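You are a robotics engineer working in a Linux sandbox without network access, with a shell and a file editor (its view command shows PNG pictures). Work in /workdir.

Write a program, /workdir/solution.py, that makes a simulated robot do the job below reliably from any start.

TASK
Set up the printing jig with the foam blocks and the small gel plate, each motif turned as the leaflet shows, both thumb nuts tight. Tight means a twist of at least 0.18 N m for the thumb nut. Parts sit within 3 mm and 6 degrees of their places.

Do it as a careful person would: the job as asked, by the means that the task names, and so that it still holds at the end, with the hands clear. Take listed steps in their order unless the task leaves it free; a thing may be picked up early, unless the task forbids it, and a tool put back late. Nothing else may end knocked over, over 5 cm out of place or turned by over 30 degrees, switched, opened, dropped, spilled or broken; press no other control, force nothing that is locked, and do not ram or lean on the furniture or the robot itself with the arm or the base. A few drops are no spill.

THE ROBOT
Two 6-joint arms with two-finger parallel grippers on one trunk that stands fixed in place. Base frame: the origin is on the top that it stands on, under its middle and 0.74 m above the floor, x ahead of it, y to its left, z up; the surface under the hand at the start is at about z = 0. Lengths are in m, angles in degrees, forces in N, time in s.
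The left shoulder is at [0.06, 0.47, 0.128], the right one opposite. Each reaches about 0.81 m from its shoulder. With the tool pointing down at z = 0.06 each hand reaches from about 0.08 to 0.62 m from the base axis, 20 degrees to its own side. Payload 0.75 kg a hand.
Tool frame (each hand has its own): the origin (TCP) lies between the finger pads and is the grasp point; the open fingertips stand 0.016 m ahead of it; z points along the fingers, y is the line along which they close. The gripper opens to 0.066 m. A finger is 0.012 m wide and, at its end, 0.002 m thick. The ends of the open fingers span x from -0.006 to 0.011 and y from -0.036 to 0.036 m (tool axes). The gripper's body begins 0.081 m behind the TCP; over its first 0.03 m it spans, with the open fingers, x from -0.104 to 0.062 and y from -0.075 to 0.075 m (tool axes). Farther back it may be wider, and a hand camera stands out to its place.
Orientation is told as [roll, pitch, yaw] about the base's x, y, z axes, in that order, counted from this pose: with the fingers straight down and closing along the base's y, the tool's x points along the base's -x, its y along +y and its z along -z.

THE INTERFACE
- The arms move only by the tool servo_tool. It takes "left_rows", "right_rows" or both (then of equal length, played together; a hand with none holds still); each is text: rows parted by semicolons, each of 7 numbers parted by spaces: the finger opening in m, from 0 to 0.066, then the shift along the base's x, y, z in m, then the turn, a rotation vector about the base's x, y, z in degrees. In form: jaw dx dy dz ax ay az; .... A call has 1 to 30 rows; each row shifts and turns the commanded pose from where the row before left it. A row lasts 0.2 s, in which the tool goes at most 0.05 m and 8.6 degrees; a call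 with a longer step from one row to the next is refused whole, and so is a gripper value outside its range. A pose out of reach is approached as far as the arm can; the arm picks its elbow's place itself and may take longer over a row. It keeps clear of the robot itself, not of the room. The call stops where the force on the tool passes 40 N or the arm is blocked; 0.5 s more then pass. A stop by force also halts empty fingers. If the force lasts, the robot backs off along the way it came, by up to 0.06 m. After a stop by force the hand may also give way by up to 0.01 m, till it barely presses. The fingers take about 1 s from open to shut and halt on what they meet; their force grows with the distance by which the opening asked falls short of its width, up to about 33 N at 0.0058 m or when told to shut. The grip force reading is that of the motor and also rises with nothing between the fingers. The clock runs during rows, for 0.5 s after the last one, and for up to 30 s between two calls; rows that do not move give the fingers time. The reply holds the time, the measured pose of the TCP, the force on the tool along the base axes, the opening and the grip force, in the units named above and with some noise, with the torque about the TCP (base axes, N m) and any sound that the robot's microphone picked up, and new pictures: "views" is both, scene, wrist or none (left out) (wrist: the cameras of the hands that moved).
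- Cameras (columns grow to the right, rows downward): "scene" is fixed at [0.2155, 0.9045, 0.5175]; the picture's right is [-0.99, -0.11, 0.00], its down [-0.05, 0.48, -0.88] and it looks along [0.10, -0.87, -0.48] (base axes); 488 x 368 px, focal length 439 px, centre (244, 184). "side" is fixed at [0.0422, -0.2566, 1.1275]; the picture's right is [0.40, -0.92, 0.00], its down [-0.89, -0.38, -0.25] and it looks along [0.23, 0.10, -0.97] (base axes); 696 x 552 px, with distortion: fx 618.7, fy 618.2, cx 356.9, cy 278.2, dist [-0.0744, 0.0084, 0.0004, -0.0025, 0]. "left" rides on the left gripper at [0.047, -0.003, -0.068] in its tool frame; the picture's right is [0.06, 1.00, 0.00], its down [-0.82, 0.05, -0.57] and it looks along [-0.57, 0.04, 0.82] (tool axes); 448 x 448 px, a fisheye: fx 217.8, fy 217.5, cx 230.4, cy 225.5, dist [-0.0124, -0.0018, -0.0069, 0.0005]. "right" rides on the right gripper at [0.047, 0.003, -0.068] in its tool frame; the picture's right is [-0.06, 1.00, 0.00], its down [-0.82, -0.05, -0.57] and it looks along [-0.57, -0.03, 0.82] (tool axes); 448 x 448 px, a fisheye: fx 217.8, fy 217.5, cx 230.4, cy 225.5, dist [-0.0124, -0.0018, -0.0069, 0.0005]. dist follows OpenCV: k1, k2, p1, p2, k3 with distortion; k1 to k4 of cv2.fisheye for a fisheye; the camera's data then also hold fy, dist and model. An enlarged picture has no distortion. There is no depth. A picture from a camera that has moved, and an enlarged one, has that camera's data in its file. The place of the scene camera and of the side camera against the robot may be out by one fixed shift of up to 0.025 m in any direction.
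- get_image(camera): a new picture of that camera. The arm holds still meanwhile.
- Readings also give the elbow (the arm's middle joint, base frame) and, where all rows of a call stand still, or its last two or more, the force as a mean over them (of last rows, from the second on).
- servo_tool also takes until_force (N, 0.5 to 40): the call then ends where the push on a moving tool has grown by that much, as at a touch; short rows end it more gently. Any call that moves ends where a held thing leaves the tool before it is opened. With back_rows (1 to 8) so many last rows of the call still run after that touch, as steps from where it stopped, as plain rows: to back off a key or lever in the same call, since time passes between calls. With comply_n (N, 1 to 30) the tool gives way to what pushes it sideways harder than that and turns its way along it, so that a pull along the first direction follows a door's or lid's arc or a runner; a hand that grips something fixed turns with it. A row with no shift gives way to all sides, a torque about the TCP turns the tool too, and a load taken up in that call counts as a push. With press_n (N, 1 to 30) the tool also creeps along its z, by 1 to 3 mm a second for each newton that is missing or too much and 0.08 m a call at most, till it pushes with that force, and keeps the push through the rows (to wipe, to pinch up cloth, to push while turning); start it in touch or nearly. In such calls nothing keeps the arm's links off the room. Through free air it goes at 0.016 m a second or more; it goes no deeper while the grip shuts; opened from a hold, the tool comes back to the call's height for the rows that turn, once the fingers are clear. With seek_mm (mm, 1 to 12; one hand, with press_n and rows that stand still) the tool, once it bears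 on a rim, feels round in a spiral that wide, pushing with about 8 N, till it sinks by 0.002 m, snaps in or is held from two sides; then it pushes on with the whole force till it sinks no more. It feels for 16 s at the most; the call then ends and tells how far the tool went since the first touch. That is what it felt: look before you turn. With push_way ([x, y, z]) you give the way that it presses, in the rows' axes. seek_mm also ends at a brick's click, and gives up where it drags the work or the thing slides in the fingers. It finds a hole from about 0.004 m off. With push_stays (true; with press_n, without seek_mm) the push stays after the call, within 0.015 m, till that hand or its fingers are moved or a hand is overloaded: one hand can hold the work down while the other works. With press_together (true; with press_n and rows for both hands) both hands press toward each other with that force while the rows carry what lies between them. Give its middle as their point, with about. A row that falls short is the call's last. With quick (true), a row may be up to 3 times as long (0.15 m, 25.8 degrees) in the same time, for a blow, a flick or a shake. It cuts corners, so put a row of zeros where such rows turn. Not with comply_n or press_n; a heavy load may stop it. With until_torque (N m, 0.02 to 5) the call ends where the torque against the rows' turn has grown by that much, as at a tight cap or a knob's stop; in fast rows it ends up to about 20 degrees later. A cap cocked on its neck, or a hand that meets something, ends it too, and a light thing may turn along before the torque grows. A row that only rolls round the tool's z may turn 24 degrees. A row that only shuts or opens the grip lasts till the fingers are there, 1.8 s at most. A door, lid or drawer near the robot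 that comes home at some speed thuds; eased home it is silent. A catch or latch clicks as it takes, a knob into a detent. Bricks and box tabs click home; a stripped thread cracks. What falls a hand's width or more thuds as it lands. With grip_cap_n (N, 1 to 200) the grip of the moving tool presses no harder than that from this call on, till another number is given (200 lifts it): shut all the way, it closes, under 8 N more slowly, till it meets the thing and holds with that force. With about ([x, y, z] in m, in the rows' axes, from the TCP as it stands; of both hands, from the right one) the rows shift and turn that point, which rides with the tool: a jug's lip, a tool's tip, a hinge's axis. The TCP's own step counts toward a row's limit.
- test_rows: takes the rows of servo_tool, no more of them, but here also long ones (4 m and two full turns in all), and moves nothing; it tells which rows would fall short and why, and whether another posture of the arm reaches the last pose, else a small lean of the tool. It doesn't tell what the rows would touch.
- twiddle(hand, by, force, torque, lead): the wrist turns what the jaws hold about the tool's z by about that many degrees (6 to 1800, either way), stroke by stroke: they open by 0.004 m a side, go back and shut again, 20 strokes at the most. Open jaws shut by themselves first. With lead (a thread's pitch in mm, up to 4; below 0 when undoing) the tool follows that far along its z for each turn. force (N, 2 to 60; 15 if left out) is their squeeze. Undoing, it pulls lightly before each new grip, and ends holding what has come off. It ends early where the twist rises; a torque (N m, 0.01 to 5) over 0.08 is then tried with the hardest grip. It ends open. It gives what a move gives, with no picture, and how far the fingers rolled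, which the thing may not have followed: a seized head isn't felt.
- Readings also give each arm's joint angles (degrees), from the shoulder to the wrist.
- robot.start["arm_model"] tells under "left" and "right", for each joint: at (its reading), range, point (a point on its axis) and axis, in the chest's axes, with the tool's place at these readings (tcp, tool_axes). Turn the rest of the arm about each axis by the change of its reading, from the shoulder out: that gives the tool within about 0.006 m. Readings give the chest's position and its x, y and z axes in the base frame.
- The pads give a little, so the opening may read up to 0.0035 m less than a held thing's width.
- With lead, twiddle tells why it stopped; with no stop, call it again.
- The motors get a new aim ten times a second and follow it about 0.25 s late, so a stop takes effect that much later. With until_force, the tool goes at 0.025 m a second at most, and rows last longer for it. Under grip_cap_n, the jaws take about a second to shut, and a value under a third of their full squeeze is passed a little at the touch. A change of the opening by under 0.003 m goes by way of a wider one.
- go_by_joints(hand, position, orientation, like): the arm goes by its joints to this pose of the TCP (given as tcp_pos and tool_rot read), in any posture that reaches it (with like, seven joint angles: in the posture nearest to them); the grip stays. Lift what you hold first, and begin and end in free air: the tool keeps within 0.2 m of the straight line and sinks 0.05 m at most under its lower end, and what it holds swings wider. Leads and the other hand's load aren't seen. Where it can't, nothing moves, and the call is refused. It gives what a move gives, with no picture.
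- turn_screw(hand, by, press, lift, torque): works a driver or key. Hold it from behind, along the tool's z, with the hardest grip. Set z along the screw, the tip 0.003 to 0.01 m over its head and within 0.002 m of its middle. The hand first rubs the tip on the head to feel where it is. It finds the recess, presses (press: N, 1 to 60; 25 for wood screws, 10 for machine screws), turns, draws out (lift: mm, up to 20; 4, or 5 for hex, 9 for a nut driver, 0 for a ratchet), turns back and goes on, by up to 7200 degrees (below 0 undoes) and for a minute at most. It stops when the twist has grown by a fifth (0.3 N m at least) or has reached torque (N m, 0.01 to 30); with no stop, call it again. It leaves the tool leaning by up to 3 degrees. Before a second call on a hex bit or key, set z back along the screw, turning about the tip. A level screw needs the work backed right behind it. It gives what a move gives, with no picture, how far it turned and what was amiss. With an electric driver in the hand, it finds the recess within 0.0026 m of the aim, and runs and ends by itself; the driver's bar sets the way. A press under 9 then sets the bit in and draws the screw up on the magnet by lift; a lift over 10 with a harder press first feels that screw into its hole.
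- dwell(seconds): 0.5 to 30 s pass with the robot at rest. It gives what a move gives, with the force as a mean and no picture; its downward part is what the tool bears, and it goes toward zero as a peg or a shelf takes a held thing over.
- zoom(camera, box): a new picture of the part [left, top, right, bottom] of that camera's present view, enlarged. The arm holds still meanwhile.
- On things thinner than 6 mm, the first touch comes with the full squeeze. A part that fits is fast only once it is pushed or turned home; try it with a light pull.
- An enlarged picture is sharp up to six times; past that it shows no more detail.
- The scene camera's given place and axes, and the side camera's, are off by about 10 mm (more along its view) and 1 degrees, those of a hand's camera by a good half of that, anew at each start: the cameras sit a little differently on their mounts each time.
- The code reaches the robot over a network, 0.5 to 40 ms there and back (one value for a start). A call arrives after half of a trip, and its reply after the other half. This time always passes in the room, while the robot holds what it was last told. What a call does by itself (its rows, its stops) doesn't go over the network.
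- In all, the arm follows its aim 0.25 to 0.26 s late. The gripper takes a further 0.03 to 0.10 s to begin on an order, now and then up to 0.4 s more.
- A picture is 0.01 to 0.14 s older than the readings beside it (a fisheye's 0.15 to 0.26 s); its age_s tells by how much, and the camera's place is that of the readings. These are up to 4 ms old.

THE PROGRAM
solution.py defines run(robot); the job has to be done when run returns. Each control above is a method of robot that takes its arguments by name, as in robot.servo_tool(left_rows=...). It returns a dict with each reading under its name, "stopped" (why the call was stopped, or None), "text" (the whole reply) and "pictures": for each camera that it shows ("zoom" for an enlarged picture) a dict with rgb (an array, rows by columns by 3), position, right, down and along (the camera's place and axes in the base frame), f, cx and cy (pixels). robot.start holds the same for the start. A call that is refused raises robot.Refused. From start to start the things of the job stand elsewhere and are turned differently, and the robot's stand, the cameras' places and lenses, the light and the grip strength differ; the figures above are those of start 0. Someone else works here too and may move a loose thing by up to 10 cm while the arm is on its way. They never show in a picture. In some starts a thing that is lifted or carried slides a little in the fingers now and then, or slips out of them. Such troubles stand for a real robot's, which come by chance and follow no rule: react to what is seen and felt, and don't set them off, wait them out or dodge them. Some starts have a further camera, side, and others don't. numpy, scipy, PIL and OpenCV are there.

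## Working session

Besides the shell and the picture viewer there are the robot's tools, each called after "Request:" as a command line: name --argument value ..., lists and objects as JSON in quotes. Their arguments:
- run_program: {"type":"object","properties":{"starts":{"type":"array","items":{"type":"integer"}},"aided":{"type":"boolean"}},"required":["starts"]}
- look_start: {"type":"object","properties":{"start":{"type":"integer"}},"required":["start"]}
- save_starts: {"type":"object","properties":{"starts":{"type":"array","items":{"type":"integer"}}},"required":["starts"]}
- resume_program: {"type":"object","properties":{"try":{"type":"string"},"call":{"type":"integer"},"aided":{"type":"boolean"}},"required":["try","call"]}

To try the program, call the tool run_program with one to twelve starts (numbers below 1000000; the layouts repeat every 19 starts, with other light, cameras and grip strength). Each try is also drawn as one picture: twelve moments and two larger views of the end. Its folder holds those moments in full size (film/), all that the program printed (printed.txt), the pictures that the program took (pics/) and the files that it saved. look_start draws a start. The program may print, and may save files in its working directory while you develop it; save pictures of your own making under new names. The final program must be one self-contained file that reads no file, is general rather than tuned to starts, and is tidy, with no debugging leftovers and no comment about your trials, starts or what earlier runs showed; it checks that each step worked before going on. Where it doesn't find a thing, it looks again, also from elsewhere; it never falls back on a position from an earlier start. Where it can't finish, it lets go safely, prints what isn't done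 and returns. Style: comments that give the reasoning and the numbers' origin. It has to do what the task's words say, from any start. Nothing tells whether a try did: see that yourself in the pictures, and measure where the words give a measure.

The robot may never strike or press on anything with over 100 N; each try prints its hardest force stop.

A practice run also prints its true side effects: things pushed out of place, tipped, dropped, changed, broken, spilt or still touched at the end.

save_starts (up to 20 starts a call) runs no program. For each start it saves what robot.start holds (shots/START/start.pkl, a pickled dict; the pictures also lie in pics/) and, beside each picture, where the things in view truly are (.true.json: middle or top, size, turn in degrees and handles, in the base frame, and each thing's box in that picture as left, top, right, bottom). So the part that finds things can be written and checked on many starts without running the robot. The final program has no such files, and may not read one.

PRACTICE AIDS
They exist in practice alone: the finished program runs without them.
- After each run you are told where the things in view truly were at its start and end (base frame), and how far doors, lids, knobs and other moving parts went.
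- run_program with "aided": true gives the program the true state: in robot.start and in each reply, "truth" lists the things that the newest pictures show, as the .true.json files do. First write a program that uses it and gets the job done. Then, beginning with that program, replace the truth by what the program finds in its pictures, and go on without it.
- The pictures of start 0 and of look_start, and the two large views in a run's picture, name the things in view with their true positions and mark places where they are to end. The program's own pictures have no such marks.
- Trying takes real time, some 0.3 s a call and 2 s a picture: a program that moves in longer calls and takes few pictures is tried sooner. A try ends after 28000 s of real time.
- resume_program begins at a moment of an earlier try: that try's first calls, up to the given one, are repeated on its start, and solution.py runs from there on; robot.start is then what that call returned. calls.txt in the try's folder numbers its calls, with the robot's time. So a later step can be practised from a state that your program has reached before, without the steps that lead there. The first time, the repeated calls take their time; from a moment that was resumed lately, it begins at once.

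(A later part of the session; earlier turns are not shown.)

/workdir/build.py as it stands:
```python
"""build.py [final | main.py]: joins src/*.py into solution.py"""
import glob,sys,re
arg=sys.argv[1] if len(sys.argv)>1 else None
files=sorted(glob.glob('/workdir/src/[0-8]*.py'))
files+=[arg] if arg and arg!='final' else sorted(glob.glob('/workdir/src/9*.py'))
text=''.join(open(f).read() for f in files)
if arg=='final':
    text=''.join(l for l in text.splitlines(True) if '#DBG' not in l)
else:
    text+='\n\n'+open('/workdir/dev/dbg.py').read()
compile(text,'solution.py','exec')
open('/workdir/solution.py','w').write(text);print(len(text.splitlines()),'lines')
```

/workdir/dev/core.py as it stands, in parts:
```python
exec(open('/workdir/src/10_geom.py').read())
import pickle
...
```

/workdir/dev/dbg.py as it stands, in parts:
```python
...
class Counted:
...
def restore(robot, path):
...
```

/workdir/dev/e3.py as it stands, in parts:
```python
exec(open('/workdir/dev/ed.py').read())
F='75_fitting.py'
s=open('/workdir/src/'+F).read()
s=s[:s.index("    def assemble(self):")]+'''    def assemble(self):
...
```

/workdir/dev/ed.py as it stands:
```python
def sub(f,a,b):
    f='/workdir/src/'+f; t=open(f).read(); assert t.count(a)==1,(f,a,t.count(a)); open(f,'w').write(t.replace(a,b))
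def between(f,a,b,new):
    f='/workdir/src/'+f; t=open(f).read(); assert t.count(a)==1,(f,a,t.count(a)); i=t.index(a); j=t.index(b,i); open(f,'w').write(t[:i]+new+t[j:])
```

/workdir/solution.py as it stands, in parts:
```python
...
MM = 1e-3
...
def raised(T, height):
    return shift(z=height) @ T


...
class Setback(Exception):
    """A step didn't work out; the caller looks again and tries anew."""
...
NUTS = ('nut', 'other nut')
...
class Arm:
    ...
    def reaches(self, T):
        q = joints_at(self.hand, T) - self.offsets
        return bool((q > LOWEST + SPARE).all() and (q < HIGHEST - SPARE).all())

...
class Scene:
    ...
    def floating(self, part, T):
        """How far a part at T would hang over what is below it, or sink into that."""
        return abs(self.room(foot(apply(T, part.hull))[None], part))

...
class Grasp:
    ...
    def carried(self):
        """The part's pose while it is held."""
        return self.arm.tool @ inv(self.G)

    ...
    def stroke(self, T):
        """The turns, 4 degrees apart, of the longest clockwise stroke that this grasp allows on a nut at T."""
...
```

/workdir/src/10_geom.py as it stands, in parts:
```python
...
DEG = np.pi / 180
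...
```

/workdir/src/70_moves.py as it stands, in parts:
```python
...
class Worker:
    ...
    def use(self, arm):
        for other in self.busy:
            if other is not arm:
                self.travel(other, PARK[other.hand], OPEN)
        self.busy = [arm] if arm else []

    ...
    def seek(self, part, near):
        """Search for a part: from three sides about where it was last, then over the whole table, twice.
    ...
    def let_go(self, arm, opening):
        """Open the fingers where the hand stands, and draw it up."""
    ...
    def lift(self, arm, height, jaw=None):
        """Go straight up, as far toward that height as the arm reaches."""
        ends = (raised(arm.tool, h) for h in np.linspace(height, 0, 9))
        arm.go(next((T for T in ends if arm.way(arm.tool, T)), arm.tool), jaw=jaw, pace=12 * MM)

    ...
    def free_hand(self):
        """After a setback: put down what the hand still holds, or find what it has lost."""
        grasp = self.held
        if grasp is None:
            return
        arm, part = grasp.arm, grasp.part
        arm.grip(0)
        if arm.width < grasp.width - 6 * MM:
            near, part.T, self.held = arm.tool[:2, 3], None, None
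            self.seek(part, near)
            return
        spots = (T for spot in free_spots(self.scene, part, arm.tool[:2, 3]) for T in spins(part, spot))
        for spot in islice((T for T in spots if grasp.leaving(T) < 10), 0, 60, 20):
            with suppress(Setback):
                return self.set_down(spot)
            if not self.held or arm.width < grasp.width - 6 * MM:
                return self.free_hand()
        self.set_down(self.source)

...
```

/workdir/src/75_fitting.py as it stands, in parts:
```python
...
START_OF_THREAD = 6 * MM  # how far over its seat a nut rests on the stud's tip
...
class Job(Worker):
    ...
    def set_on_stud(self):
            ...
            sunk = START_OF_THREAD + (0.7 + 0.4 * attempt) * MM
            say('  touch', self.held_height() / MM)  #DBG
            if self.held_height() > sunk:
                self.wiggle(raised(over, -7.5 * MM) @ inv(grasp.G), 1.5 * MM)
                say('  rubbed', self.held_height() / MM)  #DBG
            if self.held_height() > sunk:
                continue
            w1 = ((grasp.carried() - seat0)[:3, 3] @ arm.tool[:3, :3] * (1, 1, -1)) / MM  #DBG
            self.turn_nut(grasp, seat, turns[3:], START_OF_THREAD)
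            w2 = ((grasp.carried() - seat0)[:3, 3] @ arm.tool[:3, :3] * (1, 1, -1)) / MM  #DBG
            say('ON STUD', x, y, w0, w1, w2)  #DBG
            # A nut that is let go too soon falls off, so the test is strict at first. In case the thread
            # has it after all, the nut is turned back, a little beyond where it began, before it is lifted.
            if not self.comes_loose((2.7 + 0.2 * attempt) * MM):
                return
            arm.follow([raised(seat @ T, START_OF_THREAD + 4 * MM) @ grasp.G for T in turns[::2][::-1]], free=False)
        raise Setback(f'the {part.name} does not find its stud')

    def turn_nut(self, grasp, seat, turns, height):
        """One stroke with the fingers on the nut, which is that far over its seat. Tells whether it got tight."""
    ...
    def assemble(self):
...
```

```bash
cd /workdir && cat > dev/e4.py <<'E'
exec(open('/workdir/dev/ed.py').read())
sub('70_moves.py',"""            self.seek(part, near)
            return
        spots =""","""            self.seek(part, near)
            return
        if part.name in NUTS and self.scene.floating(part, grasp.carried()) < 4 * MM:
            return self.let_go(arm, grasp.width + 12 * MM)  # if the thread has it, it would drag the jig along
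        spots =""")
F='75_fitting.py'
sub(F,"""            self.turn_nut(grasp, seat, turns[3:], START_OF_THREAD)
""","""            # The nut doesn't sit in the fingers quite as planned, yet the hand must be able to rise after the stroke.
            while len(turns) > 12 and not arm.reaches(raised(seat @ turns[-1], 20 * MM) @ grasp.G):
                turns.pop()
            self.turn_nut(grasp, seat, turns[3:], START_OF_THREAD)
""")
sub(F,"""        raise Setback(f'the {part.name} does not find its stud')
""","""        self.lift(arm, 15 * MM)
        raise Setback(f'the {part.name} does not find its stud')
""")
E
python3 dev/e4.py; cp -r src src_old_059; python3 build.py final && python3 dev/lint.py; ls runs/059_start132/state*; grep -n "4[23][0-9] " runs/059_start132/calls.txt | head -0; cat res.sh; sed -n 1,32p solution.py
```

```text
2074 lines
undefined []
unused names ['cues', '_']
unused defs ['__init__']
unused attrs []
local unused edges {'eye'}
long []
500                    else -np.log(view.light / 0.42 + 0.01) / 0.5)
516     marks are the pattern's outlines (mm), each with the evidence due in it; later ones cover earlier ones."""
912         light = np.log(view.sample(view.light, uv, cv2.INTER_LINEAR) + 0.05)
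triple blank 0 lines 2074
runs/059_start132/state_0_47.pkl
runs/059_start132/state_10_399.pkl
runs/059_start132/state_1_62.pkl
runs/059_start132/state_2_78.pkl
runs/059_start132/state_3_94.pkl
runs/059_start132/state_4_111.pkl
runs/059_start132/state_5_130.pkl
runs/059_start132/state_6_148.pkl
runs/059_start132/state_7_170.pkl
runs/059_start132/state_8_206.pkl
runs/059_start132/state_9_224.pkl
#!/bin/sh
# res.sh state.pkl [main]
sed "s#@STATE@#/workdir/runs/$1#" ${2:-dev/main_res.py} > dev/_main.py && python3 build.py dev/_main.py
"""Sets up the printing jig: six foam blocks, the lock bar, the gel plate, the frame and both thumb nuts.

The parts have less than a millimetre of play, while the soft arms are several millimetres from where they are read.
So the program works as follows.

- It uses the hands' cameras alone. A thing is found by its colour and outline, and then measured by fitting a model
  of its edges to the picture.
- Pictures of the jig from several sides calibrate both arms first.
- Each part is looked at again before it is gripped, and in the hand together with the jig. Then it is slid against
  the pocket's walls or its neighbours, which take out the last millimetre.
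- Each part is checked in its seat, by sight or with a finger, before the next one is begun. One that has slipped,
  tumbled or been moved is searched for, stood upright or raked into the open if need be, and fitted anew.
- The nuts are turned stroke by stroke till the wrist feels the twist, and are then seen to be down on the frame.

Poses are 4 x 4 matrices in the base frame, in metres and radians; tables of sizes are in millimetres and degrees.
"""
import copy
from contextlib import suppress
from itertools import cycle, islice, product

import cv2
import numpy as np
from scipy.optimize import least_squares
from scipy.spatial.transform import Rotation

MM = 1e-3
DEG = np.pi / 180
UP = np.array([0.0, 0.0, 1.0])


# ---------------------------------------------------------------- rigid motions
```

```bash
cd /workdir && cat > dev/e5.py <<'E'
exec(open('/workdir/dev/ed.py').read())
sub('10_geom.py',"""- Each part is checked in its seat, by sight or with a finger, before the next one is begun. One that has slipped,
  tumbled or been moved is searched for, stood upright or raked into the open if need be, and fitted anew.
""","""- Each part is checked in its seat, by sight or with a finger, before the next one is begun, and so are the blocks
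  beside it. One that has slipped, tumbled or been moved is searched for, stood upright or raked into the open if need
  be, and fitted anew.
""")
E
python3 dev/e5.py; cat > dev/main_res.py <<'E'


def run(robot):
    job = restore(Counted(robot), '@STATE@')
    loose = job.comes_loose
    def once(*a):
        job.comes_loose = loose
        say('elbow', job.held.arm.q[2] / DEG)
        raise Setback('test')
    job.comes_loose = once
    try:
        job.assemble()
        job.use(None)
        say('END')
    except Exception:
        say(traceback.format_exc())
        print(traceback.format_exc()[-300:])
E
./res.sh 059_start132/state_10_399.pkl
```

```text
2208 lines
```

Request:
resume_program --try "059_start132" --call 399

```text
start 132: the program ran to its end; ended at 1228 s after 290 calls; force stops 0; side effects: none; picture: runs/060_start132/film.png
truly, at the start (base frame, m): printing jig middle [0.364, -0.048, 0.025], turned -90.0 degrees; pink heart block middle [0.343, 0.385, 0.017], turned -86.0 degrees; green tree block middle [0.36, 0.229, 0.017], turned 119.0 degrees; yellow house block middle [0.451, 0.466, 0.011], turned 52.0 degrees; blue fish block middle [0.439, 0.116, 0.017], turned -80.0 degrees; purple moon block middle [0.538, 0.232, 0.017], turned 151.0 degrees; orange boat block middle [0.119, 0.038, 0.011], turned -112.0 degrees; black lock bar middle [0.511, 0.322, 0.016], turned 59.0 degrees; small gel plate middle [0.332, 0.299, 0.017], turned 93.0 degrees; red paper frame middle [0.514, -0.446, 0.024], turned 44.0 degrees; thumb nut middle [0.253, -0.412, 0.014], turned 168.0 degrees; thumb nut middle [0.253, -0.324, 0.014], turned 169.0 degrees; white work board middle [0.473, -0.048, 0.007], turned -90.0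 degrees; leaflet middle [0.622, -0.048, 0.139], turned -90.0 degrees
truly, at the end (base frame, m): printing jig middle [0.365, -0.05, 0.025], turned -91.0 degrees; pink heart block middle [0.395, 0.007, 0.029], turned -91.0 degrees; green tree block middle [0.394, -0.032, 0.029], turned -91.0 degrees; yellow house block middle [0.355, 0.008, 0.029], turned -91.0 degrees; blue fish block middle [0.355, -0.031, 0.029], turned -91.0 degrees; purple moon block middle [0.315, 0.009, 0.029], turned -91.0 degrees; orange boat block middle [0.314, -0.031, 0.029], turned -91.0 degrees; black lock bar middle [0.355, 0.036, 0.028], turned -91.0 degrees; small gel plate middle [0.352, -0.108, 0.029], turned -91.0 degrees; red paper frame middle [0.364, -0.049, 0.041], turned -91.0 degrees; thumb nut middle [0.438, 0.029, 0.044], turned 162.0 degrees; thumb nut middle [0.435, -0.131, 0.044], turned -14.0 degrees; folded teal t-shirt middle [0.292, 0.686, 0.03], turned -89.0 degrees; pink t-shirt middle [0.509, 0.702, 0.033]
```

```bash
cd /workdir && grep -E 'touch|rubbed|ON STUD|elbow|SETBACK|NUT|screw|END' runs/060_start132/say.txt | cut -c1-130; python3 build.py final && python3 dev/lint.py | head -7; cp solution.py dev/solution_061.py
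```

```text
[444 862s p81]   touch 4.98
[450 869s p81] ON STUD -0.70 0 [-2.06  0.5  12.49] [-2.13 -0.45  4.78] [-0.99  0.65  3.85]
[450 869s p81] elbow 34.42
[450 869s p81] SETBACK test
[453 872s p81] screw ('left', 0, -20, 8) 160
[455 879s p82] NUT 45 0.69 [-0.74  0.15  4.47] [-0.2  -0.21] expected 4.01
[473 905s p83] NUT 45 0.66 [-0.57  0.25  4.08] [-0.2  -0.28] expected 4.03
[489 929s p84] NUT 45 0.69 [-0.79  0.43  3.37] [-0.19 -0.15] expected 3.63
[505 953s p85] NUT 45 0.68 [-0.49  0.21  3.36] [-0.25 -0.21] expected 2.92
[520 976s p86] NUT 45 0.63 [-0.67  0.13  2.88] [-0.26 -0.16] expected 2.92
[536 1000s p87] NUT 45 0.67 [-0.4   0.1   2.58] [-0.23 -0.23] expected 2.43
[551 1023s p88] NUT 45 0.66 [-0.57  0.37  1.86] [-0.11 -0.29] expected 2.14
[568 1048s p89] NUT 45 0.66 [-0.65  0.35  1.34] [-0.2  -0.26] expected 1.41
[584 1071s p90] NUT 44 0.72 [-0.55  0.35  0.9 ] [-0.2  -0.22] expected 0.90
[602 1097s p91] NUT 44 0.70 [-0.37  0.15  0.87] [-0.28 -0.16] expected 0.45
[614 1110s p92] NUT 45 0.67 [-0.44 -0.11  1.12] [-0.27 -0.1 ] expected 0.87
[632 1136s p93] NUT 44 0.69 [-0.36  0.05  0.59] [-0.24 -0.19] expected 0.68
[647 1159s p94] NUT 44 0.70 [-0.46  0.43 -0.27] [-0.15 -0.28] expected 0.15
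[663 1183s p95] NUT 44 0.68 [-0.4   0.3  -0.65] [-0.24 -0.14] expected 0.00
[678 1206s p96] NUT 44 0.67 [-0.34  0.19 -0.71] [-0.24 -0.18] expected 0.00
[688 1222s p97] NUT 44 0.77 [ 0.73  0.17 -1.28] [0.26 0.13] expected 0.00
[689 1228s p97] END
2075 lines
undefined []
unused names ['_', 'cues']
unused defs ['__init__']
unused attrs []
local unused edges {'eye'}
long []
501                    else -np.log(view.light / 0.42 + 0.01) / 0.5)
```

Request:
run_program --starts '[140,141,142,143,144,145,146,147,148,149,150,151]'

```text
start 140: the program ran to its end; ended at 1093 s after 601 calls; force stops 0; side effects: none; picture: runs/061_start140/film.png
truly, at the start (base frame, m): printing jig middle [0.336, -0.048, 0.025], turned -78.0 degrees; pink heart block middle [0.254, 0.275, 0.017], turned 14.0 degrees; green tree block middle [0.418, 0.127, 0.017], turned -82.0 degrees; yellow house block middle [0.474, 0.479, 0.011], turned 80.0 degrees; blue fish block middle [0.32, 0.31, 0.017], turned -52.0 degrees; purple moon block middle [0.204, 0.14, 0.017], turned -146.0 degrees; orange boat block middle [0.508, 0.205, 0.017], turned -141.0 degrees; black lock bar middle [0.321, 0.219, 0.016], turned 87.0 degrees; small gel plate middle [0.504, 0.354, 0.017], turned -165.0 degrees; red paper frame middle [0.353, -0.326, 0.023], turned -170.0 degrees; thumb nut middle [0.501, -0.549, 0.008], turned -26.0 degrees; thumb nut middle [0.516, -0.458, 0.014], turned -28.0 degrees; white work board middle [0.473, -0.048, 0.007], turned -90.0 degrees; leaflet middle [0.622, -0.048, 0.139], turned -90.0 degrees
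truly, at the end (base frame, m): printing jig middle [0.334, -0.049, 0.025], turned -79.0 degrees; pink heart block middle [0.352, 0.014, 0.029], turned -79.0 degrees; green tree block middle [0.36, -0.025, 0.029], turned -79.0 degrees; yellow house block middle [0.312, 0.006, 0.029], turned -79.0 degrees; blue fish block middle [0.321, -0.033, 0.029], turned -79.0 degrees; purple moon block middle [0.273, -0.002, 0.029], turned -79.0 degrees; orange boat block middle [0.281, -0.041, 0.029], turned -79.0 degrees; black lock bar middle [0.307, 0.033, 0.028], turned -79.0 degrees; small gel plate middle [0.335, -0.108, 0.029], turned 101.0 degrees; red paper frame middle [0.333, -0.049, 0.041], turned -79.0 degrees; thumb nut middle [0.389, 0.044, 0.044], turned 39.0 degrees; thumb nut middle [0.42, -0.113, 0.044], turned 131.0 degrees; folded teal t-shirt middle [0.292, 0.686, 0.03], turned -89.0 degrees; folded teal t-shirt middle [0.298, 0.692, 0.01], turned -91.0 degrees; pink t-shirt middle [0.509, 0.702, 0.033]

start 141: the program ran to its end; ended at 1093 s after 599 calls; force stops 0; side effects: none; picture: runs/061_start141/film.png
truly, at the start (base frame, m): printing jig middle [0.288, -0.058, 0.025], turned 98.0 degrees; pink heart block middle [0.511, 0.289, 0.017], turned 113.0 degrees; green tree block middle [0.207, 0.227, 0.017], turned 97.0 degrees; yellow house block middle [0.413, 0.194, 0.017], turned -143.0 degrees; blue fish block middle [0.321, 0.217, 0.017], turned -93.0 degrees; purple moon block middle [0.242, 0.291, 0.017], turned 173.0 degrees; orange boat block middle [0.442, -0.104, 0.017], turned -6.0 degrees; black lock bar middle [0.268, 0.423, 0.015], turned 115.0 degrees; small gel plate middle [0.457, 0.367,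 0.017], turned 78.0 degrees; red paper frame middle [0.384, -0.31, 0.027], turned -90.0 degrees; thumb nut middle [0.249, -0.276, 0.014], turned -26.0 degrees; thumb nut middle [0.448, -0.451, 0.014], turned -22.0 degrees; white work board middle [0.473, -0.048, 0.007], turned -90.0 degrees; leaflet middle [0.622, -0.048, 0.139], turned -90.0 degrees
truly, at the end (base frame, m): printing jig middle [0.287, -0.058, 0.025], turned 98.0 degrees; pink heart block middle [0.266, -0.119, 0.029], turned 98.0 degrees; green tree block middle [0.26, -0.08, 0.029], turned 98.0 degrees; yellow house block middle [0.306, -0.113, 0.029], turned 98.0 degrees; blue fish block middle [0.299, -0.074, 0.029], turned 98.0 degrees; purple moon block middle [0.345, -0.108, 0.029], turned 98.0 degrees; orange boat block middle [0.339, -0.069, 0.029], turned 98.0 degrees; black lock bar middle [0.311, -0.141, 0.028], turned 98.0 degrees; small gel plate middle [0.289, 0.002, 0.029], turned 98.0 degrees; red paper frame middle [0.286, -0.057, 0.041], turned 98.0 degrees; thumb nut middle [0.204, 0.011, 0.044], turned 176.0 degrees; thumb nut middle [0.227, -0.147, 0.044], turned 169.0 degrees; folded teal t-shirt middle [0.292, 0.686, 0.03], turned -89.0 degrees; folded teal t-shirt middle [0.298, 0.692, 0.01], turned -91.0 degrees; pink t-shirt middle [0.509, 0.702, 0.033]

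start 142: the program ran to its end; ended at 1530 s after 862 calls; force stops 0; side effects: none; picture: runs/061_start142/film.png
truly, at the start (base frame, m): printing jig middle [0.211, -0.068, 0.025], turned -17.0 degrees; pink heart block middle [0.426, 0.073, 0.017], turned -166.0 degrees; green tree block middle [0.165, 0.123, 0.011], turned -83.0 degrees; yellow house block middle [0.308, 0.165, 0.017], turned 144.0 degrees; blue fish block middle [0.486, 0.358, 0.017], turned -14.0 degrees; purple moon block middle [0.279, 0.376, 0.017], turned 71.0 degrees; orange boat block middle [0.542, 0.208, 0.017], turned 31.0 degrees; black lock bar middle [0.478, 0.461, 0.01], turned 86.0 degrees; small gel plate middle [0.383, 0.332, 0.017], turned -71.0 degrees; red paper frame middle [0.384, -0.31, 0.027], turned -90.0 degrees; thumb nut middle [0.426, -0.161, 0.014], turned -150.0 degrees; thumb nut middle [0.305, -0.457, 0.014], turned 87.0 degrees; white work board middle [0.473, -0.048, 0.007], turned -90.0 degrees; leaflet middle [0.622, -0.048, 0.139], turned -90.0 degrees
truly, at the end (base frame, m): printing jig middle [0.208, -0.072, 0.025], turned -15.0 degrees; pink heart block middle [0.16, -0.028, 0.029], turned -15.0 degrees; green tree block middle [0.199, -0.039, 0.029], turned -15.0 degrees; yellow house block middle [0.15, -0.066, 0.029], turned -15.0 degrees; blue fish block middle [0.188, -0.077, 0.029], turned -15.0 degrees; purple moon block middle [0.139, -0.105, 0.029], turned -15.0 degrees; orange boat block middle [0.177, -0.116, 0.029], turned -15.0 degrees; black lock bar middle [0.123, -0.06, 0.028], turned -15.0 degrees; small gel plate middle [0.262, -0.098, 0.029], turned 165.0 degrees; red paper frame middle [0.208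, -0.072, 0.041], turned -15.0 degrees; thumb nut middle [0.305, -0.024, 0.044], turned 118.0 degrees; thumb nut middle [0.15, 0.019, 0.044], turned 176.0 degrees; folded teal t-shirt middle [0.292, 0.686, 0.03], turned -89.0 degrees; folded teal t-shirt middle [0.298, 0.692, 0.01], turned -91.0 degrees; pink t-shirt middle [0.509, 0.702, 0.033]

start 143: the program ran to its end; ended at 1312 s after 735 calls; force stops 0; side effects: none; picture: runs/061_start143/film.png
truly, at the start (base frame, m): printing jig middle [0.364, -0.048, 0.025], turned -90.0 degrees; pink heart block middle [0.381, 0.379, 0.017], turned 114.0 degrees; green tree block middle [0.31, 0.191, 0.017], turned -148.0 degrees; yellow house block middle [0.208, -0.007, 0.017], turned 146.0 degrees; blue fish block middle [0.484, 0.325, 0.017], turned 27.0 degrees; purple moon block middle [0.294, 0.392, 0.017], turned 15.0 degrees; orange boat block middle [0.512, 0.202, 0.017], turned 163.0 degrees; black lock bar middle [0.236, 0.27, 0.016], turned -153.0 degrees; small gel plate middle [0.383, 0.29, 0.017], turned -87.0 degrees; red paper frame middle [0.34, -0.527, 0.018], turned -18.0 degrees; thumb nut middle [0.222, -0.366, 0.014], turned 89.0 degrees; thumb nut middle [0.235, -0.295, 0.014], turned 40.0 degrees; white work board middle [0.473, -0.048, 0.007], turned -90.0 degrees; leaflet middle [0.622, -0.048, 0.139], turned -90.0 degrees
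truly, at the end (base frame, m): printing jig middle [0.366, -0.049, 0.025], turned -90.0 degrees; pink heart block middle [0.396, 0.008, 0.029], turned -90.0 degrees; green tree block middle [0.395, -0.031, 0.029], turned -91.0 degrees; yellow house block middle [0.356, 0.009, 0.029], turned -90.0 degrees; blue fish block middle [0.356, -0.031, 0.029], turned -90.0 degrees; purple moon block middle [0.315, 0.009, 0.029], turned -91.0 degrees; orange boat block middle [0.315, -0.03, 0.029], turned -91.0 degrees; black lock bar middle [0.357, 0.037, 0.028], turned 89.0 degrees; small gel plate middle [0.354, -0.107, 0.029], turned 89.0 degrees; red paper frame middle [0.367, -0.049, 0.041], turned -90.0 degrees; thumb nut middle [0.438, 0.03, 0.044], turned 61.0 degrees; thumb nut middle [0.437, -0.13, 0.044], turned -170.0 degrees; folded teal t-shirt middle [0.292, 0.686, 0.03], turned -89.0 degrees; folded teal t-shirt middle [0.298, 0.692, 0.01], turned -91.0 degrees; pink t-shirt middle [0.509, 0.702, 0.033]

start 144: the program ran to its end; ended at 1094 s after 617 calls; force stops 0; side effects: none; picture: runs/061_start144/film.png
truly, at the start (base frame, m): printing jig middle [0.293, -0.067, 0.025], turned -1.0 degrees; pink heart block middle [0.328, 0.262, 0.017], turned -126.0 degrees; green tree block middle [0.261, 0.308, 0.017], turned 33.0 degrees; yellow house block middle [0.522, 0.319, 0.017], turned 59.0 degrees; blue fish block middle [0.463, 0.127, 0.017], turned 3.0 degrees; purple moon block middle [0.444, 0.433, 0.014], turned 73.0 degrees; orange boat block middle [0.453, -0.107, 0.017], turned 56.0 degrees; black lock bar middle [0.249, 0.165, 0.016], turned 125.0 degrees; small gel plate middle [0.324, 0.074, 0.017],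 turned -85.0 degrees; red paper frame middle [0.384, -0.31, 0.027], turned -90.0 degrees; thumb nut middle [0.274, -0.449, 0.014], turned -16.0 degrees; thumb nut middle [0.486, -0.557, 0.008], turned -44.0 degrees; white work board middle [0.473, -0.048, 0.007], turned -90.0 degrees; leaflet middle [0.622, -0.048, 0.139], turned -90.0 degrees
truly, at the end (base frame, m): printing jig middle [0.292, -0.067, 0.025], turned -1.0 degrees; pink heart block middle [0.235, -0.037, 0.029], turned 0.0 degrees; green tree block middle [0.275, -0.037, 0.029], turned -1.0 degrees; yellow house block middle [0.234, -0.077, 0.029], turned -1.0 degrees; blue fish block middle [0.274, -0.077, 0.029], turned -1.0 degrees; purple moon block middle [0.234, -0.118, 0.029], turned -1.0 degrees; orange boat block middle [0.274, -0.117, 0.029], turned -1.0 degrees; black lock bar middle [0.207, -0.078, 0.028], turned 179.0 degrees; small gel plate middle [0.351, -0.079, 0.029], turned 0.0 degrees; red paper frame middle [0.293, -0.066, 0.041], turned 0.0 degrees; thumb nut middle [0.373, 0.004, 0.044], turned 173.0 degrees; thumb nut middle [0.213, 0.006, 0.044], turned 66.0 degrees; folded teal t-shirt middle [0.292, 0.686, 0.03], turned -89.0 degrees; folded teal t-shirt middle [0.298, 0.692, 0.01], turned -91.0 degrees; pink t-shirt middle [0.509, 0.702, 0.033]

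start 145: the program ran to its end; ended at 1129 s after 629 calls; force stops 0; side effects: none; picture: runs/061_start145/film.png
truly, at the start (base frame, m): printing jig middle [0.249, 0.011, 0.025], turned 7.0 degrees; pink heart block middle [0.341, 0.226, 0.017], turned 85.0 degrees; green tree block middle [0.225, 0.37, 0.017], turned 75.0 degrees; yellow house block middle [0.192, 0.287, 0.017], turned -166.0 degrees; blue fish block middle [0.159, 0.222, 0.017], turned 127.0 degrees; purple moon block middle [0.389, 0.482, 0.014], turned 6.0 degrees; orange boat block middle [0.295, 0.478, 0.015], turned 57.0 degrees; black lock bar middle [0.357, 0.15, 0.016], turned -88.0 degrees; small gel plate middle [0.38, 0.335, 0.017], turned -78.0 degrees; red paper frame middle [0.179, -0.253, 0.019], turned -141.0 degrees; thumb nut middle [0.474, -0.412, 0.014], turned -39.0 degrees; thumb nut middle [0.454, -0.273, 0.014], turned 109.0 degrees
truly, at the end (base frame, m): printing jig middle [0.247, 0.012, 0.025], turned 8.0 degrees; pink heart block middle [0.186, 0.033, 0.029], turned 8.0 degrees; green tree block middle [0.225, 0.039, 0.029], turned 8.0 degrees; yellow house block middle [0.191, -0.006, 0.029], turned 8.0 degrees; blue fish block middle [0.23, 0.0, 0.029], turned 8.0 degrees; purple moon block middle [0.196, -0.046, 0.029], turned 7.0 degrees; orange boat block middle [0.235, -0.04, 0.029], turned 7.0 degrees; black lock bar middle [0.163, -0.012, 0.028], turned 8.0 degrees; small gel plate middle [0.306, 0.01, 0.029], turned 8.0 degrees; red paper frame middle [0.246, 0.013, 0.041], turned 8.0 degrees; thumb nut middle [0.158, 0.072, 0.044], turned 53.0 degrees; thumb nut middle [0.316, 0.095, 0.044], turned 159.0 degrees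; folded teal t-shirt middle [0.242, 0.736, 0.03], turned -89.0 degrees; folded teal t-shirt middle [0.248, 0.741, 0.01], turned -91.0 degrees; pink t-shirt middle [0.459, 0.752, 0.033]

start 146: the program ran to its end; ended at 1234 s after 709 calls; force stops 0; side effects: none; picture: runs/061_start146/film.png
truly, at the start (base frame, m): printing jig middle [0.314, 0.002, 0.025], turned -90.0 degrees; pink heart block middle [0.31, 0.34, 0.017], turned 97.0 degrees; green tree block middle [0.228, 0.259, 0.017], turned 53.0 degrees; yellow house block middle [0.338, 0.262, 0.017], turned -175.0 degrees; blue fish block middle [0.172, 0.141, 0.017], turned 90.0 degrees; purple moon block middle [0.164, 0.06, 0.017], turned -68.0 degrees; orange boat block middle [0.195, 0.367, 0.017], turned -176.0 degrees; black lock bar middle [0.457, 0.463, 0.016], turned -168.0 degrees; small gel plate middle [0.304, 0.496, 0.015], turned -22.0 degrees; red paper frame middle [0.201, -0.273, 0.023], turned -145.0 degrees; thumb nut middle [0.43, -0.434, 0.014], turned -152.0 degrees; thumb nut middle [0.466, -0.341, 0.014], turned -90.0 degrees; white work board middle [0.423, 0.002, 0.007], turned -90.0 degrees; leaflet middle [0.572, 0.002, 0.139], turned -90.0 degrees
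truly, at the end (base frame, m): printing jig middle [0.314, 0.003, 0.025], turned -90.0 degrees; pink heart block middle [0.343, 0.061, 0.029], turned -90.0 degrees; green tree block middle [0.343, 0.021, 0.029], turned -90.0 degrees; yellow house block middle [0.304, 0.061, 0.029], turned -90.0 degrees; blue fish block middle [0.304, 0.021, 0.029], turned -90.0 degrees; purple moon block middle [0.264, 0.06, 0.029], turned -90.0 degrees; orange boat block middle [0.263, 0.021, 0.029], turned -90.0 degrees; black lock bar middle [0.303, 0.088, 0.028], turned 90.0 degrees; small gel plate middle [0.303, -0.056, 0.029], turned 90.0 degrees; red paper frame middle [0.315, 0.003, 0.041], turned -90.0 degrees; thumb nut middle [0.386, 0.083, 0.044], turned -7.0 degrees; thumb nut middle [0.386, -0.077, 0.044], turned -145.0 degrees; folded teal t-shirt middle [0.242, 0.736, 0.03], turned -89.0 degrees; folded teal t-shirt middle [0.248, 0.742, 0.01], turned -91.0 degrees; pink t-shirt middle [0.459, 0.752, 0.033]

start 147: the program ran to its end; ended at 1250 s after 708 calls; force stops 0; side effects: none; picture: runs/061_start147/film.png
truly, at the start (base frame, m): printing jig middle [0.388, -0.001, 0.025], turned -71.0 degrees; pink heart block middle [0.42, 0.404, 0.017], turned 125.0 degrees; green tree block middle [0.219, 0.095, 0.017], turned 56.0 degrees; yellow house block middle [0.226, -0.023, 0.017], turned 85.0 degrees; blue fish block middle [0.362, 0.314, 0.017], turned -24.0 degrees; purple moon block middle [0.235, 0.308, 0.017], turned -103.0 degrees; orange boat block middle [0.225, 0.23, 0.017], turned 119.0 degrees; black lock bar middle [0.298, 0.349, 0.016], turned 177.0 degrees; small gel plate middle [0.385, 0.509, 0.014],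 turned 41.0 degrees; red paper frame middle [0.384, -0.26, 0.027], turned -90.0 degrees; thumb nut middle [0.557, -0.244, 0.014], turned 60.0 degrees; thumb nut middle [0.255, -0.41, 0.014], turned 11.0 degrees; white work board middle [0.473, 0.002, 0.007], turned -90.0 degrees; leaflet middle [0.622, 0.002, 0.139], turned -90.0 degrees
truly, at the end (base frame, m): printing jig middle [0.388, -0.004, 0.025], turned -72.0 degrees; pink heart block middle [0.398, 0.06, 0.029], turned -72.0 degrees; green tree block middle [0.41, 0.023, 0.029], turned -72.0 degrees; yellow house block middle [0.36, 0.048, 0.029], turned -72.0 degrees; blue fish block middle [0.372, 0.011, 0.029], turned -72.0 degrees; purple moon block middle [0.322, 0.036, 0.029], turned -72.0 degrees; orange boat block middle [0.334, -0.002, 0.029], turned -72.0 degrees; black lock bar middle [0.351, 0.075, 0.028], turned 108.0 degrees; small gel plate middle [0.395, -0.063, 0.029], turned -72.0 degrees; red paper frame middle [0.388, -0.002, 0.041], turned -72.0 degrees; thumb nut middle [0.431, 0.095, 0.044], turned -144.0 degrees; thumb nut middle [0.481, -0.058, 0.044], turned -43.0 degrees; folded teal t-shirt middle [0.292, 0.736, 0.03], turned -89.0 degrees; folded teal t-shirt middle [0.298, 0.742, 0.01], turned -91.0 degrees; pink t-shirt middle [0.509, 0.752, 0.033]

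start 148: the program ran to its end; ended at 1036 s after 589 calls; force stops 0; side effects: none; picture: runs/061_start148/film.png
truly, at the start (base frame, m): printing jig middle [0.314, 0.002, 0.025], turned -90.0 degrees; pink heart block middle [0.413, 0.252, 0.017], turned -86.0 degrees; green tree block middle [0.437, 0.364, 0.017], turned -32.0 degrees; yellow house block middle [0.188, 0.193, 0.017], turned -153.0 degrees; blue fish block middle [0.413, 0.177, 0.017], turned 3.0 degrees; purple moon block middle [0.483, 0.261, 0.017], turned 80.0 degrees; orange boat block middle [0.333, 0.177, 0.017], turned -88.0 degrees; black lock bar middle [0.275, 0.451, 0.016], turned 73.0 degrees; small gel plate middle [0.267, 0.327, 0.017], turned -96.0 degrees; red paper frame middle [0.196, -0.276, 0.023], turned -12.0 degrees; thumb nut middle [0.408, -0.186, 0.014], turned -174.0 degrees; thumb nut middle [0.417, -0.44, 0.014], turned 8.0 degrees; white work board middle [0.423, 0.002, 0.007], turned -90.0 degrees; leaflet middle [0.572, 0.002, 0.139], turned -90.0 degrees
truly, at the end (base frame, m): printing jig middle [0.314, 0.002, 0.025], turned -90.0 degrees; pink heart block middle [0.343, 0.06, 0.029], turned -90.0 degrees; green tree block middle [0.343, 0.021, 0.029], turned -90.0 degrees; yellow house block middle [0.303, 0.06, 0.029], turned -90.0 degrees; blue fish block middle [0.304, 0.02, 0.029], turned -90.0 degrees; purple moon block middle [0.263, 0.06, 0.029], turned -90.0 degrees; orange boat block middle [0.263, 0.02, 0.029], turned -90.0 degrees; black lock bar middle [0.303, 0.088, 0.028], turned -90.0 degrees; small gel plate middle [0.304, -0.057, 0.029], turned 90.0 degrees; red paper frame middle [0.315, 0.003, 0.041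], turned -90.0 degrees; thumb nut middle [0.385, 0.083, 0.044], turned -95.0 degrees; thumb nut middle [0.386, -0.077, 0.044], turned -178.0 degrees; folded teal t-shirt middle [0.242, 0.736, 0.03], turned -89.0 degrees; folded teal t-shirt middle [0.248, 0.742, 0.01], turned -91.0 degrees; pink t-shirt middle [0.459, 0.752, 0.033]

start 149: the program ran to its end; ended at 1255 s after 712 calls; force stops 0; side effects: none; picture: runs/061_start149/film.png
truly, at the start (base frame, m): printing jig middle [0.364, -0.048, 0.025], turned -90.0 degrees; pink heart block middle [0.484, 0.355, 0.017], turned 122.0 degrees; green tree block middle [0.211, 0.092, 0.017], turned 156.0 degrees; yellow house block middle [0.377, 0.153, 0.017], turned -178.0 degrees; blue fish block middle [0.228, 0.026, 0.017], turned 132.0 degrees; purple moon block middle [0.396, 0.325, 0.017], turned -34.0 degrees; orange boat block middle [0.521, 0.286, 0.017], turned 31.0 degrees; black lock bar middle [0.379, 0.39, 0.016], turned 81.0 degrees; small gel plate middle [0.264, 0.314, 0.017], turned 93.0 degrees; red paper frame middle [0.384, -0.31, 0.027], turned -90.0 degrees; thumb nut middle [0.479, -0.528, 0.012], turned 1.0 degrees; thumb nut middle [0.405, -0.556, 0.008], turned -99.0 degrees; white work board middle [0.473, -0.048, 0.007], turned -90.0 degrees; leaflet middle [0.622, -0.048, 0.139], turned -90.0 degrees
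truly, at the end (base frame, m): printing jig middle [0.365, -0.051, 0.025], turned -91.0 degrees; pink heart block middle [0.396, 0.007, 0.029], turned -91.0 degrees; green tree block middle [0.395, -0.033, 0.029], turned -91.0 degrees; yellow house block middle [0.356, 0.007, 0.029], turned -91.0 degrees; blue fish block middle [0.355, -0.032, 0.029], turned -91.0 degrees; purple moon block middle [0.316, 0.008, 0.029], turned -91.0 degrees; orange boat block middle [0.315, -0.031, 0.029], turned -91.0 degrees; black lock bar middle [0.357, 0.035, 0.028], turned -91.0 degrees; small gel plate middle [0.353, -0.109, 0.029], turned -91.0 degrees; red paper frame middle [0.366, -0.051, 0.041], turned -91.0 degrees; thumb nut middle [0.439, 0.028, 0.044], turned -93.0 degrees; thumb nut middle [0.436, -0.132, 0.044], turned 60.0 degrees

start 150: the program ran to its end; ended at 1097 s after 594 calls; force stops 0; side effects: none; picture: runs/061_start150/film.png
truly, at the start (base frame, m): printing jig middle [0.224, 0.01, 0.025], turned -109.0 degrees; pink heart block middle [0.228, 0.238, 0.017], turned 172.0 degrees; green tree block middle [0.395, -0.05, 0.017], turned -153.0 degrees; yellow house block middle [0.448, 0.406, 0.017], turned -94.0 degrees; blue fish block middle [0.295, 0.337, 0.017], turned -27.0 degrees; purple moon block middle [0.231, 0.412, 0.017], turned 14.0 degrees; orange boat block middle [0.435, 0.319, 0.017], turned -18.0 degrees; black lock bar middle [0.367, 0.391, 0.016], turned 13.0 degrees; small gel plate middle [0.107, 0.301, 0.015], turned -58.0 degrees; red paper frame middle [0.173, -0.265, 0.021], turned -166.0 degrees; thumb nut middle [0.431, -0.229, 0.014], turned 89.0 degrees; thumb nut middle [0.436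, -0.515, 0.008], turned 66.0 degrees; white work board middle [0.423, 0.002, 0.007], turned -90.0 degrees; leaflet middle [0.572, 0.002, 0.139], turned -90.0 degrees; pink t-shirt middle [0.459, 0.752, 0.033]; folded teal t-shirt middle [0.242, 0.736, 0.03], turned -89.0 degrees
truly, at the end (base frame, m): printing jig middle [0.224, 0.01, 0.025], turned -109.0 degrees; pink heart block middle [0.271, 0.055, 0.029], turned -109.0 degrees; green tree block middle [0.258, 0.017, 0.029], turned -109.0 degrees; yellow house block middle [0.234, 0.068, 0.029], turned -109.0 degrees; blue fish block middle [0.221, 0.03, 0.029], turned -109.0 degrees; purple moon block middle [0.196, 0.081, 0.029], turned -109.0 degrees; orange boat block middle [0.183, 0.043, 0.029], turned -109.0 degrees; black lock bar middle [0.242, 0.094, 0.028], turned -110.0 degrees; small gel plate middle [0.195, -0.042, 0.029], turned -109.0 degrees; red paper frame middle [0.225, 0.009, 0.041], turned -109.0 degrees; thumb nut middle [0.266, -0.09, 0.044], turned -168.0 degrees; thumb nut middle [0.319, 0.061, 0.044], turned 115.0 degrees; folded teal t-shirt middle [0.242, 0.736, 0.03], turned -89.0 degrees; folded teal t-shirt middle [0.248, 0.741, 0.01], turned -91.0 degrees; pink t-shirt middle [0.459, 0.752, 0.033]

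start 151: the program ran to its end; ended at 1730 s after 902 calls; force stops 1, the hardest at 40 N; side effects: none; picture: runs/061_start151/film.png
truly, at the start (base frame, m): printing jig middle [0.364, -0.048, 0.025], turned -90.0 degrees; pink heart block middle [0.343, 0.385, 0.017], turned -86.0 degrees; green tree block middle [0.36, 0.229, 0.017], turned 119.0 degrees; yellow house block middle [0.451, 0.466, 0.011], turned 52.0 degrees; blue fish block middle [0.439, 0.116, 0.017], turned -80.0 degrees; purple moon block middle [0.538, 0.232, 0.017], turned 151.0 degrees; orange boat block middle [0.119, 0.039, 0.011], turned -112.0 degrees; black lock bar middle [0.511, 0.322, 0.016], turned 59.0 degrees; small gel plate middle [0.332, 0.299, 0.017], turned 93.0 degrees; red paper frame middle [0.514, -0.445, 0.024], turned 44.0 degrees; thumb nut middle [0.253, -0.412, 0.014], turned 168.0 degrees; thumb nut middle [0.253, -0.324, 0.014], turned 169.0 degrees; white work board middle [0.473, -0.048, 0.007], turned -90.0 degrees; leaflet middle [0.622, -0.048, 0.139], turned -90.0 degrees
truly, at the end (base frame, m): printing jig middle [0.367, -0.049, 0.025], turned -91.0 degrees; pink heart block middle [0.397, 0.008, 0.029], turned -91.0 degrees; green tree block middle [0.396, -0.032, 0.029], turned -91.0 degrees; yellow house block middle [0.357, 0.009, 0.029], turned -91.0 degrees; blue fish block middle [0.357, -0.031, 0.029], turned -91.0 degrees; purple moon block middle [0.317, 0.009, 0.029], turned -91.0 degrees; orange boat block middle [0.315, -0.031, 0.029], turned -91.0 degrees; black lock bar middle [0.358, 0.036, 0.028], turned -91.0 degrees; small gel plate middle [0.355, -0.108, 0.029], turned -91.0 degrees; red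 paper frame middle [0.367, -0.049, 0.041], turned -91.0 degrees; thumb nut middle [0.437, -0.131, 0.044], turned 126.0 degrees; thumb nut middle [0.44, 0.029, 0.044], turned -57.0 degrees; pink t-shirt middle [0.509, 0.702, 0.033]
```

```bash
cd /workdir; wc -c runs/061_start*/printed.txt | tr '\n' ' '; ls runs/061_start151; grep -v -E 's (servo_tool|get_image)$' runs/061_start*/calls.txt | head; cat > dev/r16.py <<'E'
import glob,os,sys,cv2,numpy as np
run=sys.argv[1]
F=sorted(f for f in glob.glob(f'/workdir/runs/{run}/pics/*.png') if not os.path.basename(f).startswith('000'))
F.sort(key=lambda f:int(os.path.basename(f).split('_')[0]))
C=[l.split()[:2] for l in open(f'/workdir/runs/{run}/calls.txt') if 'get_image' in l]
a,b=int(sys.argv[2]),int(sys.argv[3]); w=int(sys.argv[4]); n=1560//w
ims=[]
for k,(f,c) in list(enumerate(zip(F,C)))[a:b]:
    im=cv2.resize(cv2.imread(f)[:340,30:420],(w,w*340//390),interpolation=cv2.INTER_AREA); cv2.putText(im,f'{k} c{c[0]} {float(c[1]):.0f}s {os.path.basename(f).split("_")[1][0]}',(2,11),0,.38,(0,255,255)); ims.append(im)
ims+=[ims[0]*0]*(-len(ims)%n)
cv2.imwrite('/workdir/dev/s.png',np.vstack([np.hstack(ims[i:i+n]) for i in range(0,len(ims),n)])); print(len(F))
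E
for s in $(seq 140 151); do echo -n "$s:$(grep -c get_image runs/061_start$s/calls.txt) "; done; python3 dev/r16.py 061_start151 23 155 130
```

```text
0 runs/061_start140/printed.txt 0 runs/061_start141/printed.txt 0 runs/061_start142/printed.txt 0 runs/061_start143/printed.txt 0 runs/061_start144/printed.txt 0 runs/061_start145/printed.txt 0 runs/061_start146/printed.txt 0 runs/061_start147/printed.txt 0 runs/061_start148/printed.txt 0 runs/061_start149/printed.txt 0 runs/061_start150/printed.txt 0 runs/061_start151/printed.txt 0 total calls.txt
film
film.png
pics
printed.txt
solution.py
140:79 141:80 142:102 143:99 144:81 145:81 146:89 147:91 148:80 149:94 150:82 151:142 142
```

View /workdir/dev/s.png

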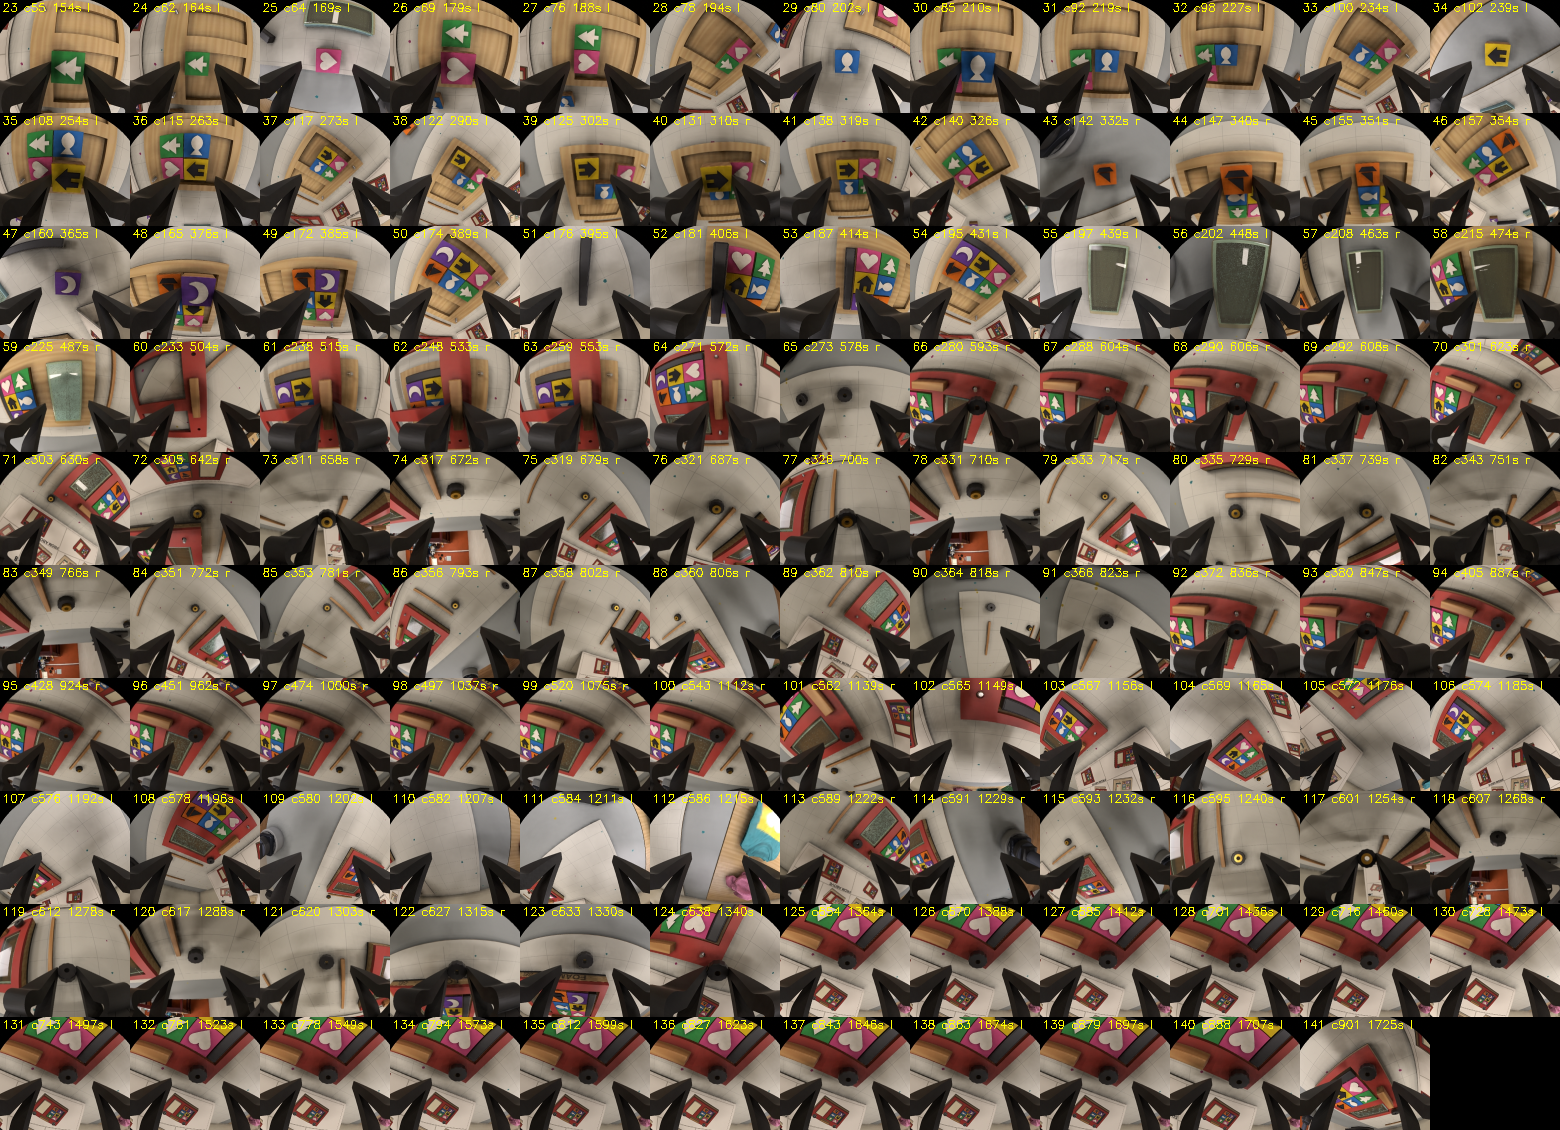

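```bash
cd /workdir && sed -n '108,126p;279,303p' runs/061_start151/calls.txt | sed 's/ s servo_tool//;s/ s get_image/ IMG/' | tr '\n' '|'; python3 dev/r16.py 061_start151 35 39 390; cp dev/s.png dev/s1.png;  python3 dev/r16.py 061_start151 67 71 390; python3 -c "
import cv2,numpy as np
cv2.imwrite('dev/s.png',np.vstack([cv2.imread('dev/s1.png'),cv2.imread('dev/s.png')]))"
```

```text
108 254.2 IMG|109 255.8|110 257.1|111 258.5|112 260.0|113 261.4|114 262.9|115 263.0 IMG|116 272.9|117 273.0 IMG|118 279.7|119 286.0|120 287.6|121 290.1|122 290.2 IMG|123 297.7|124 301.9|125 301.9 IMG|126 303.6|279 592.8|280 592.8 IMG|281 595.2|282 596.1|283 597.1|284 598.0|285 599.6|286 603.1|287 604.5|288 604.5 IMG|289 606.3|290 606.3 IMG|291 608.0|292 608.1 IMG|293 610.8|294 612.4|295 613.5|296 614.8|297 615.9|298 617.3|299 618.8|300 622.6|301 622.6 IMG|302 629.5|303 629.5 IMG|142
142
```

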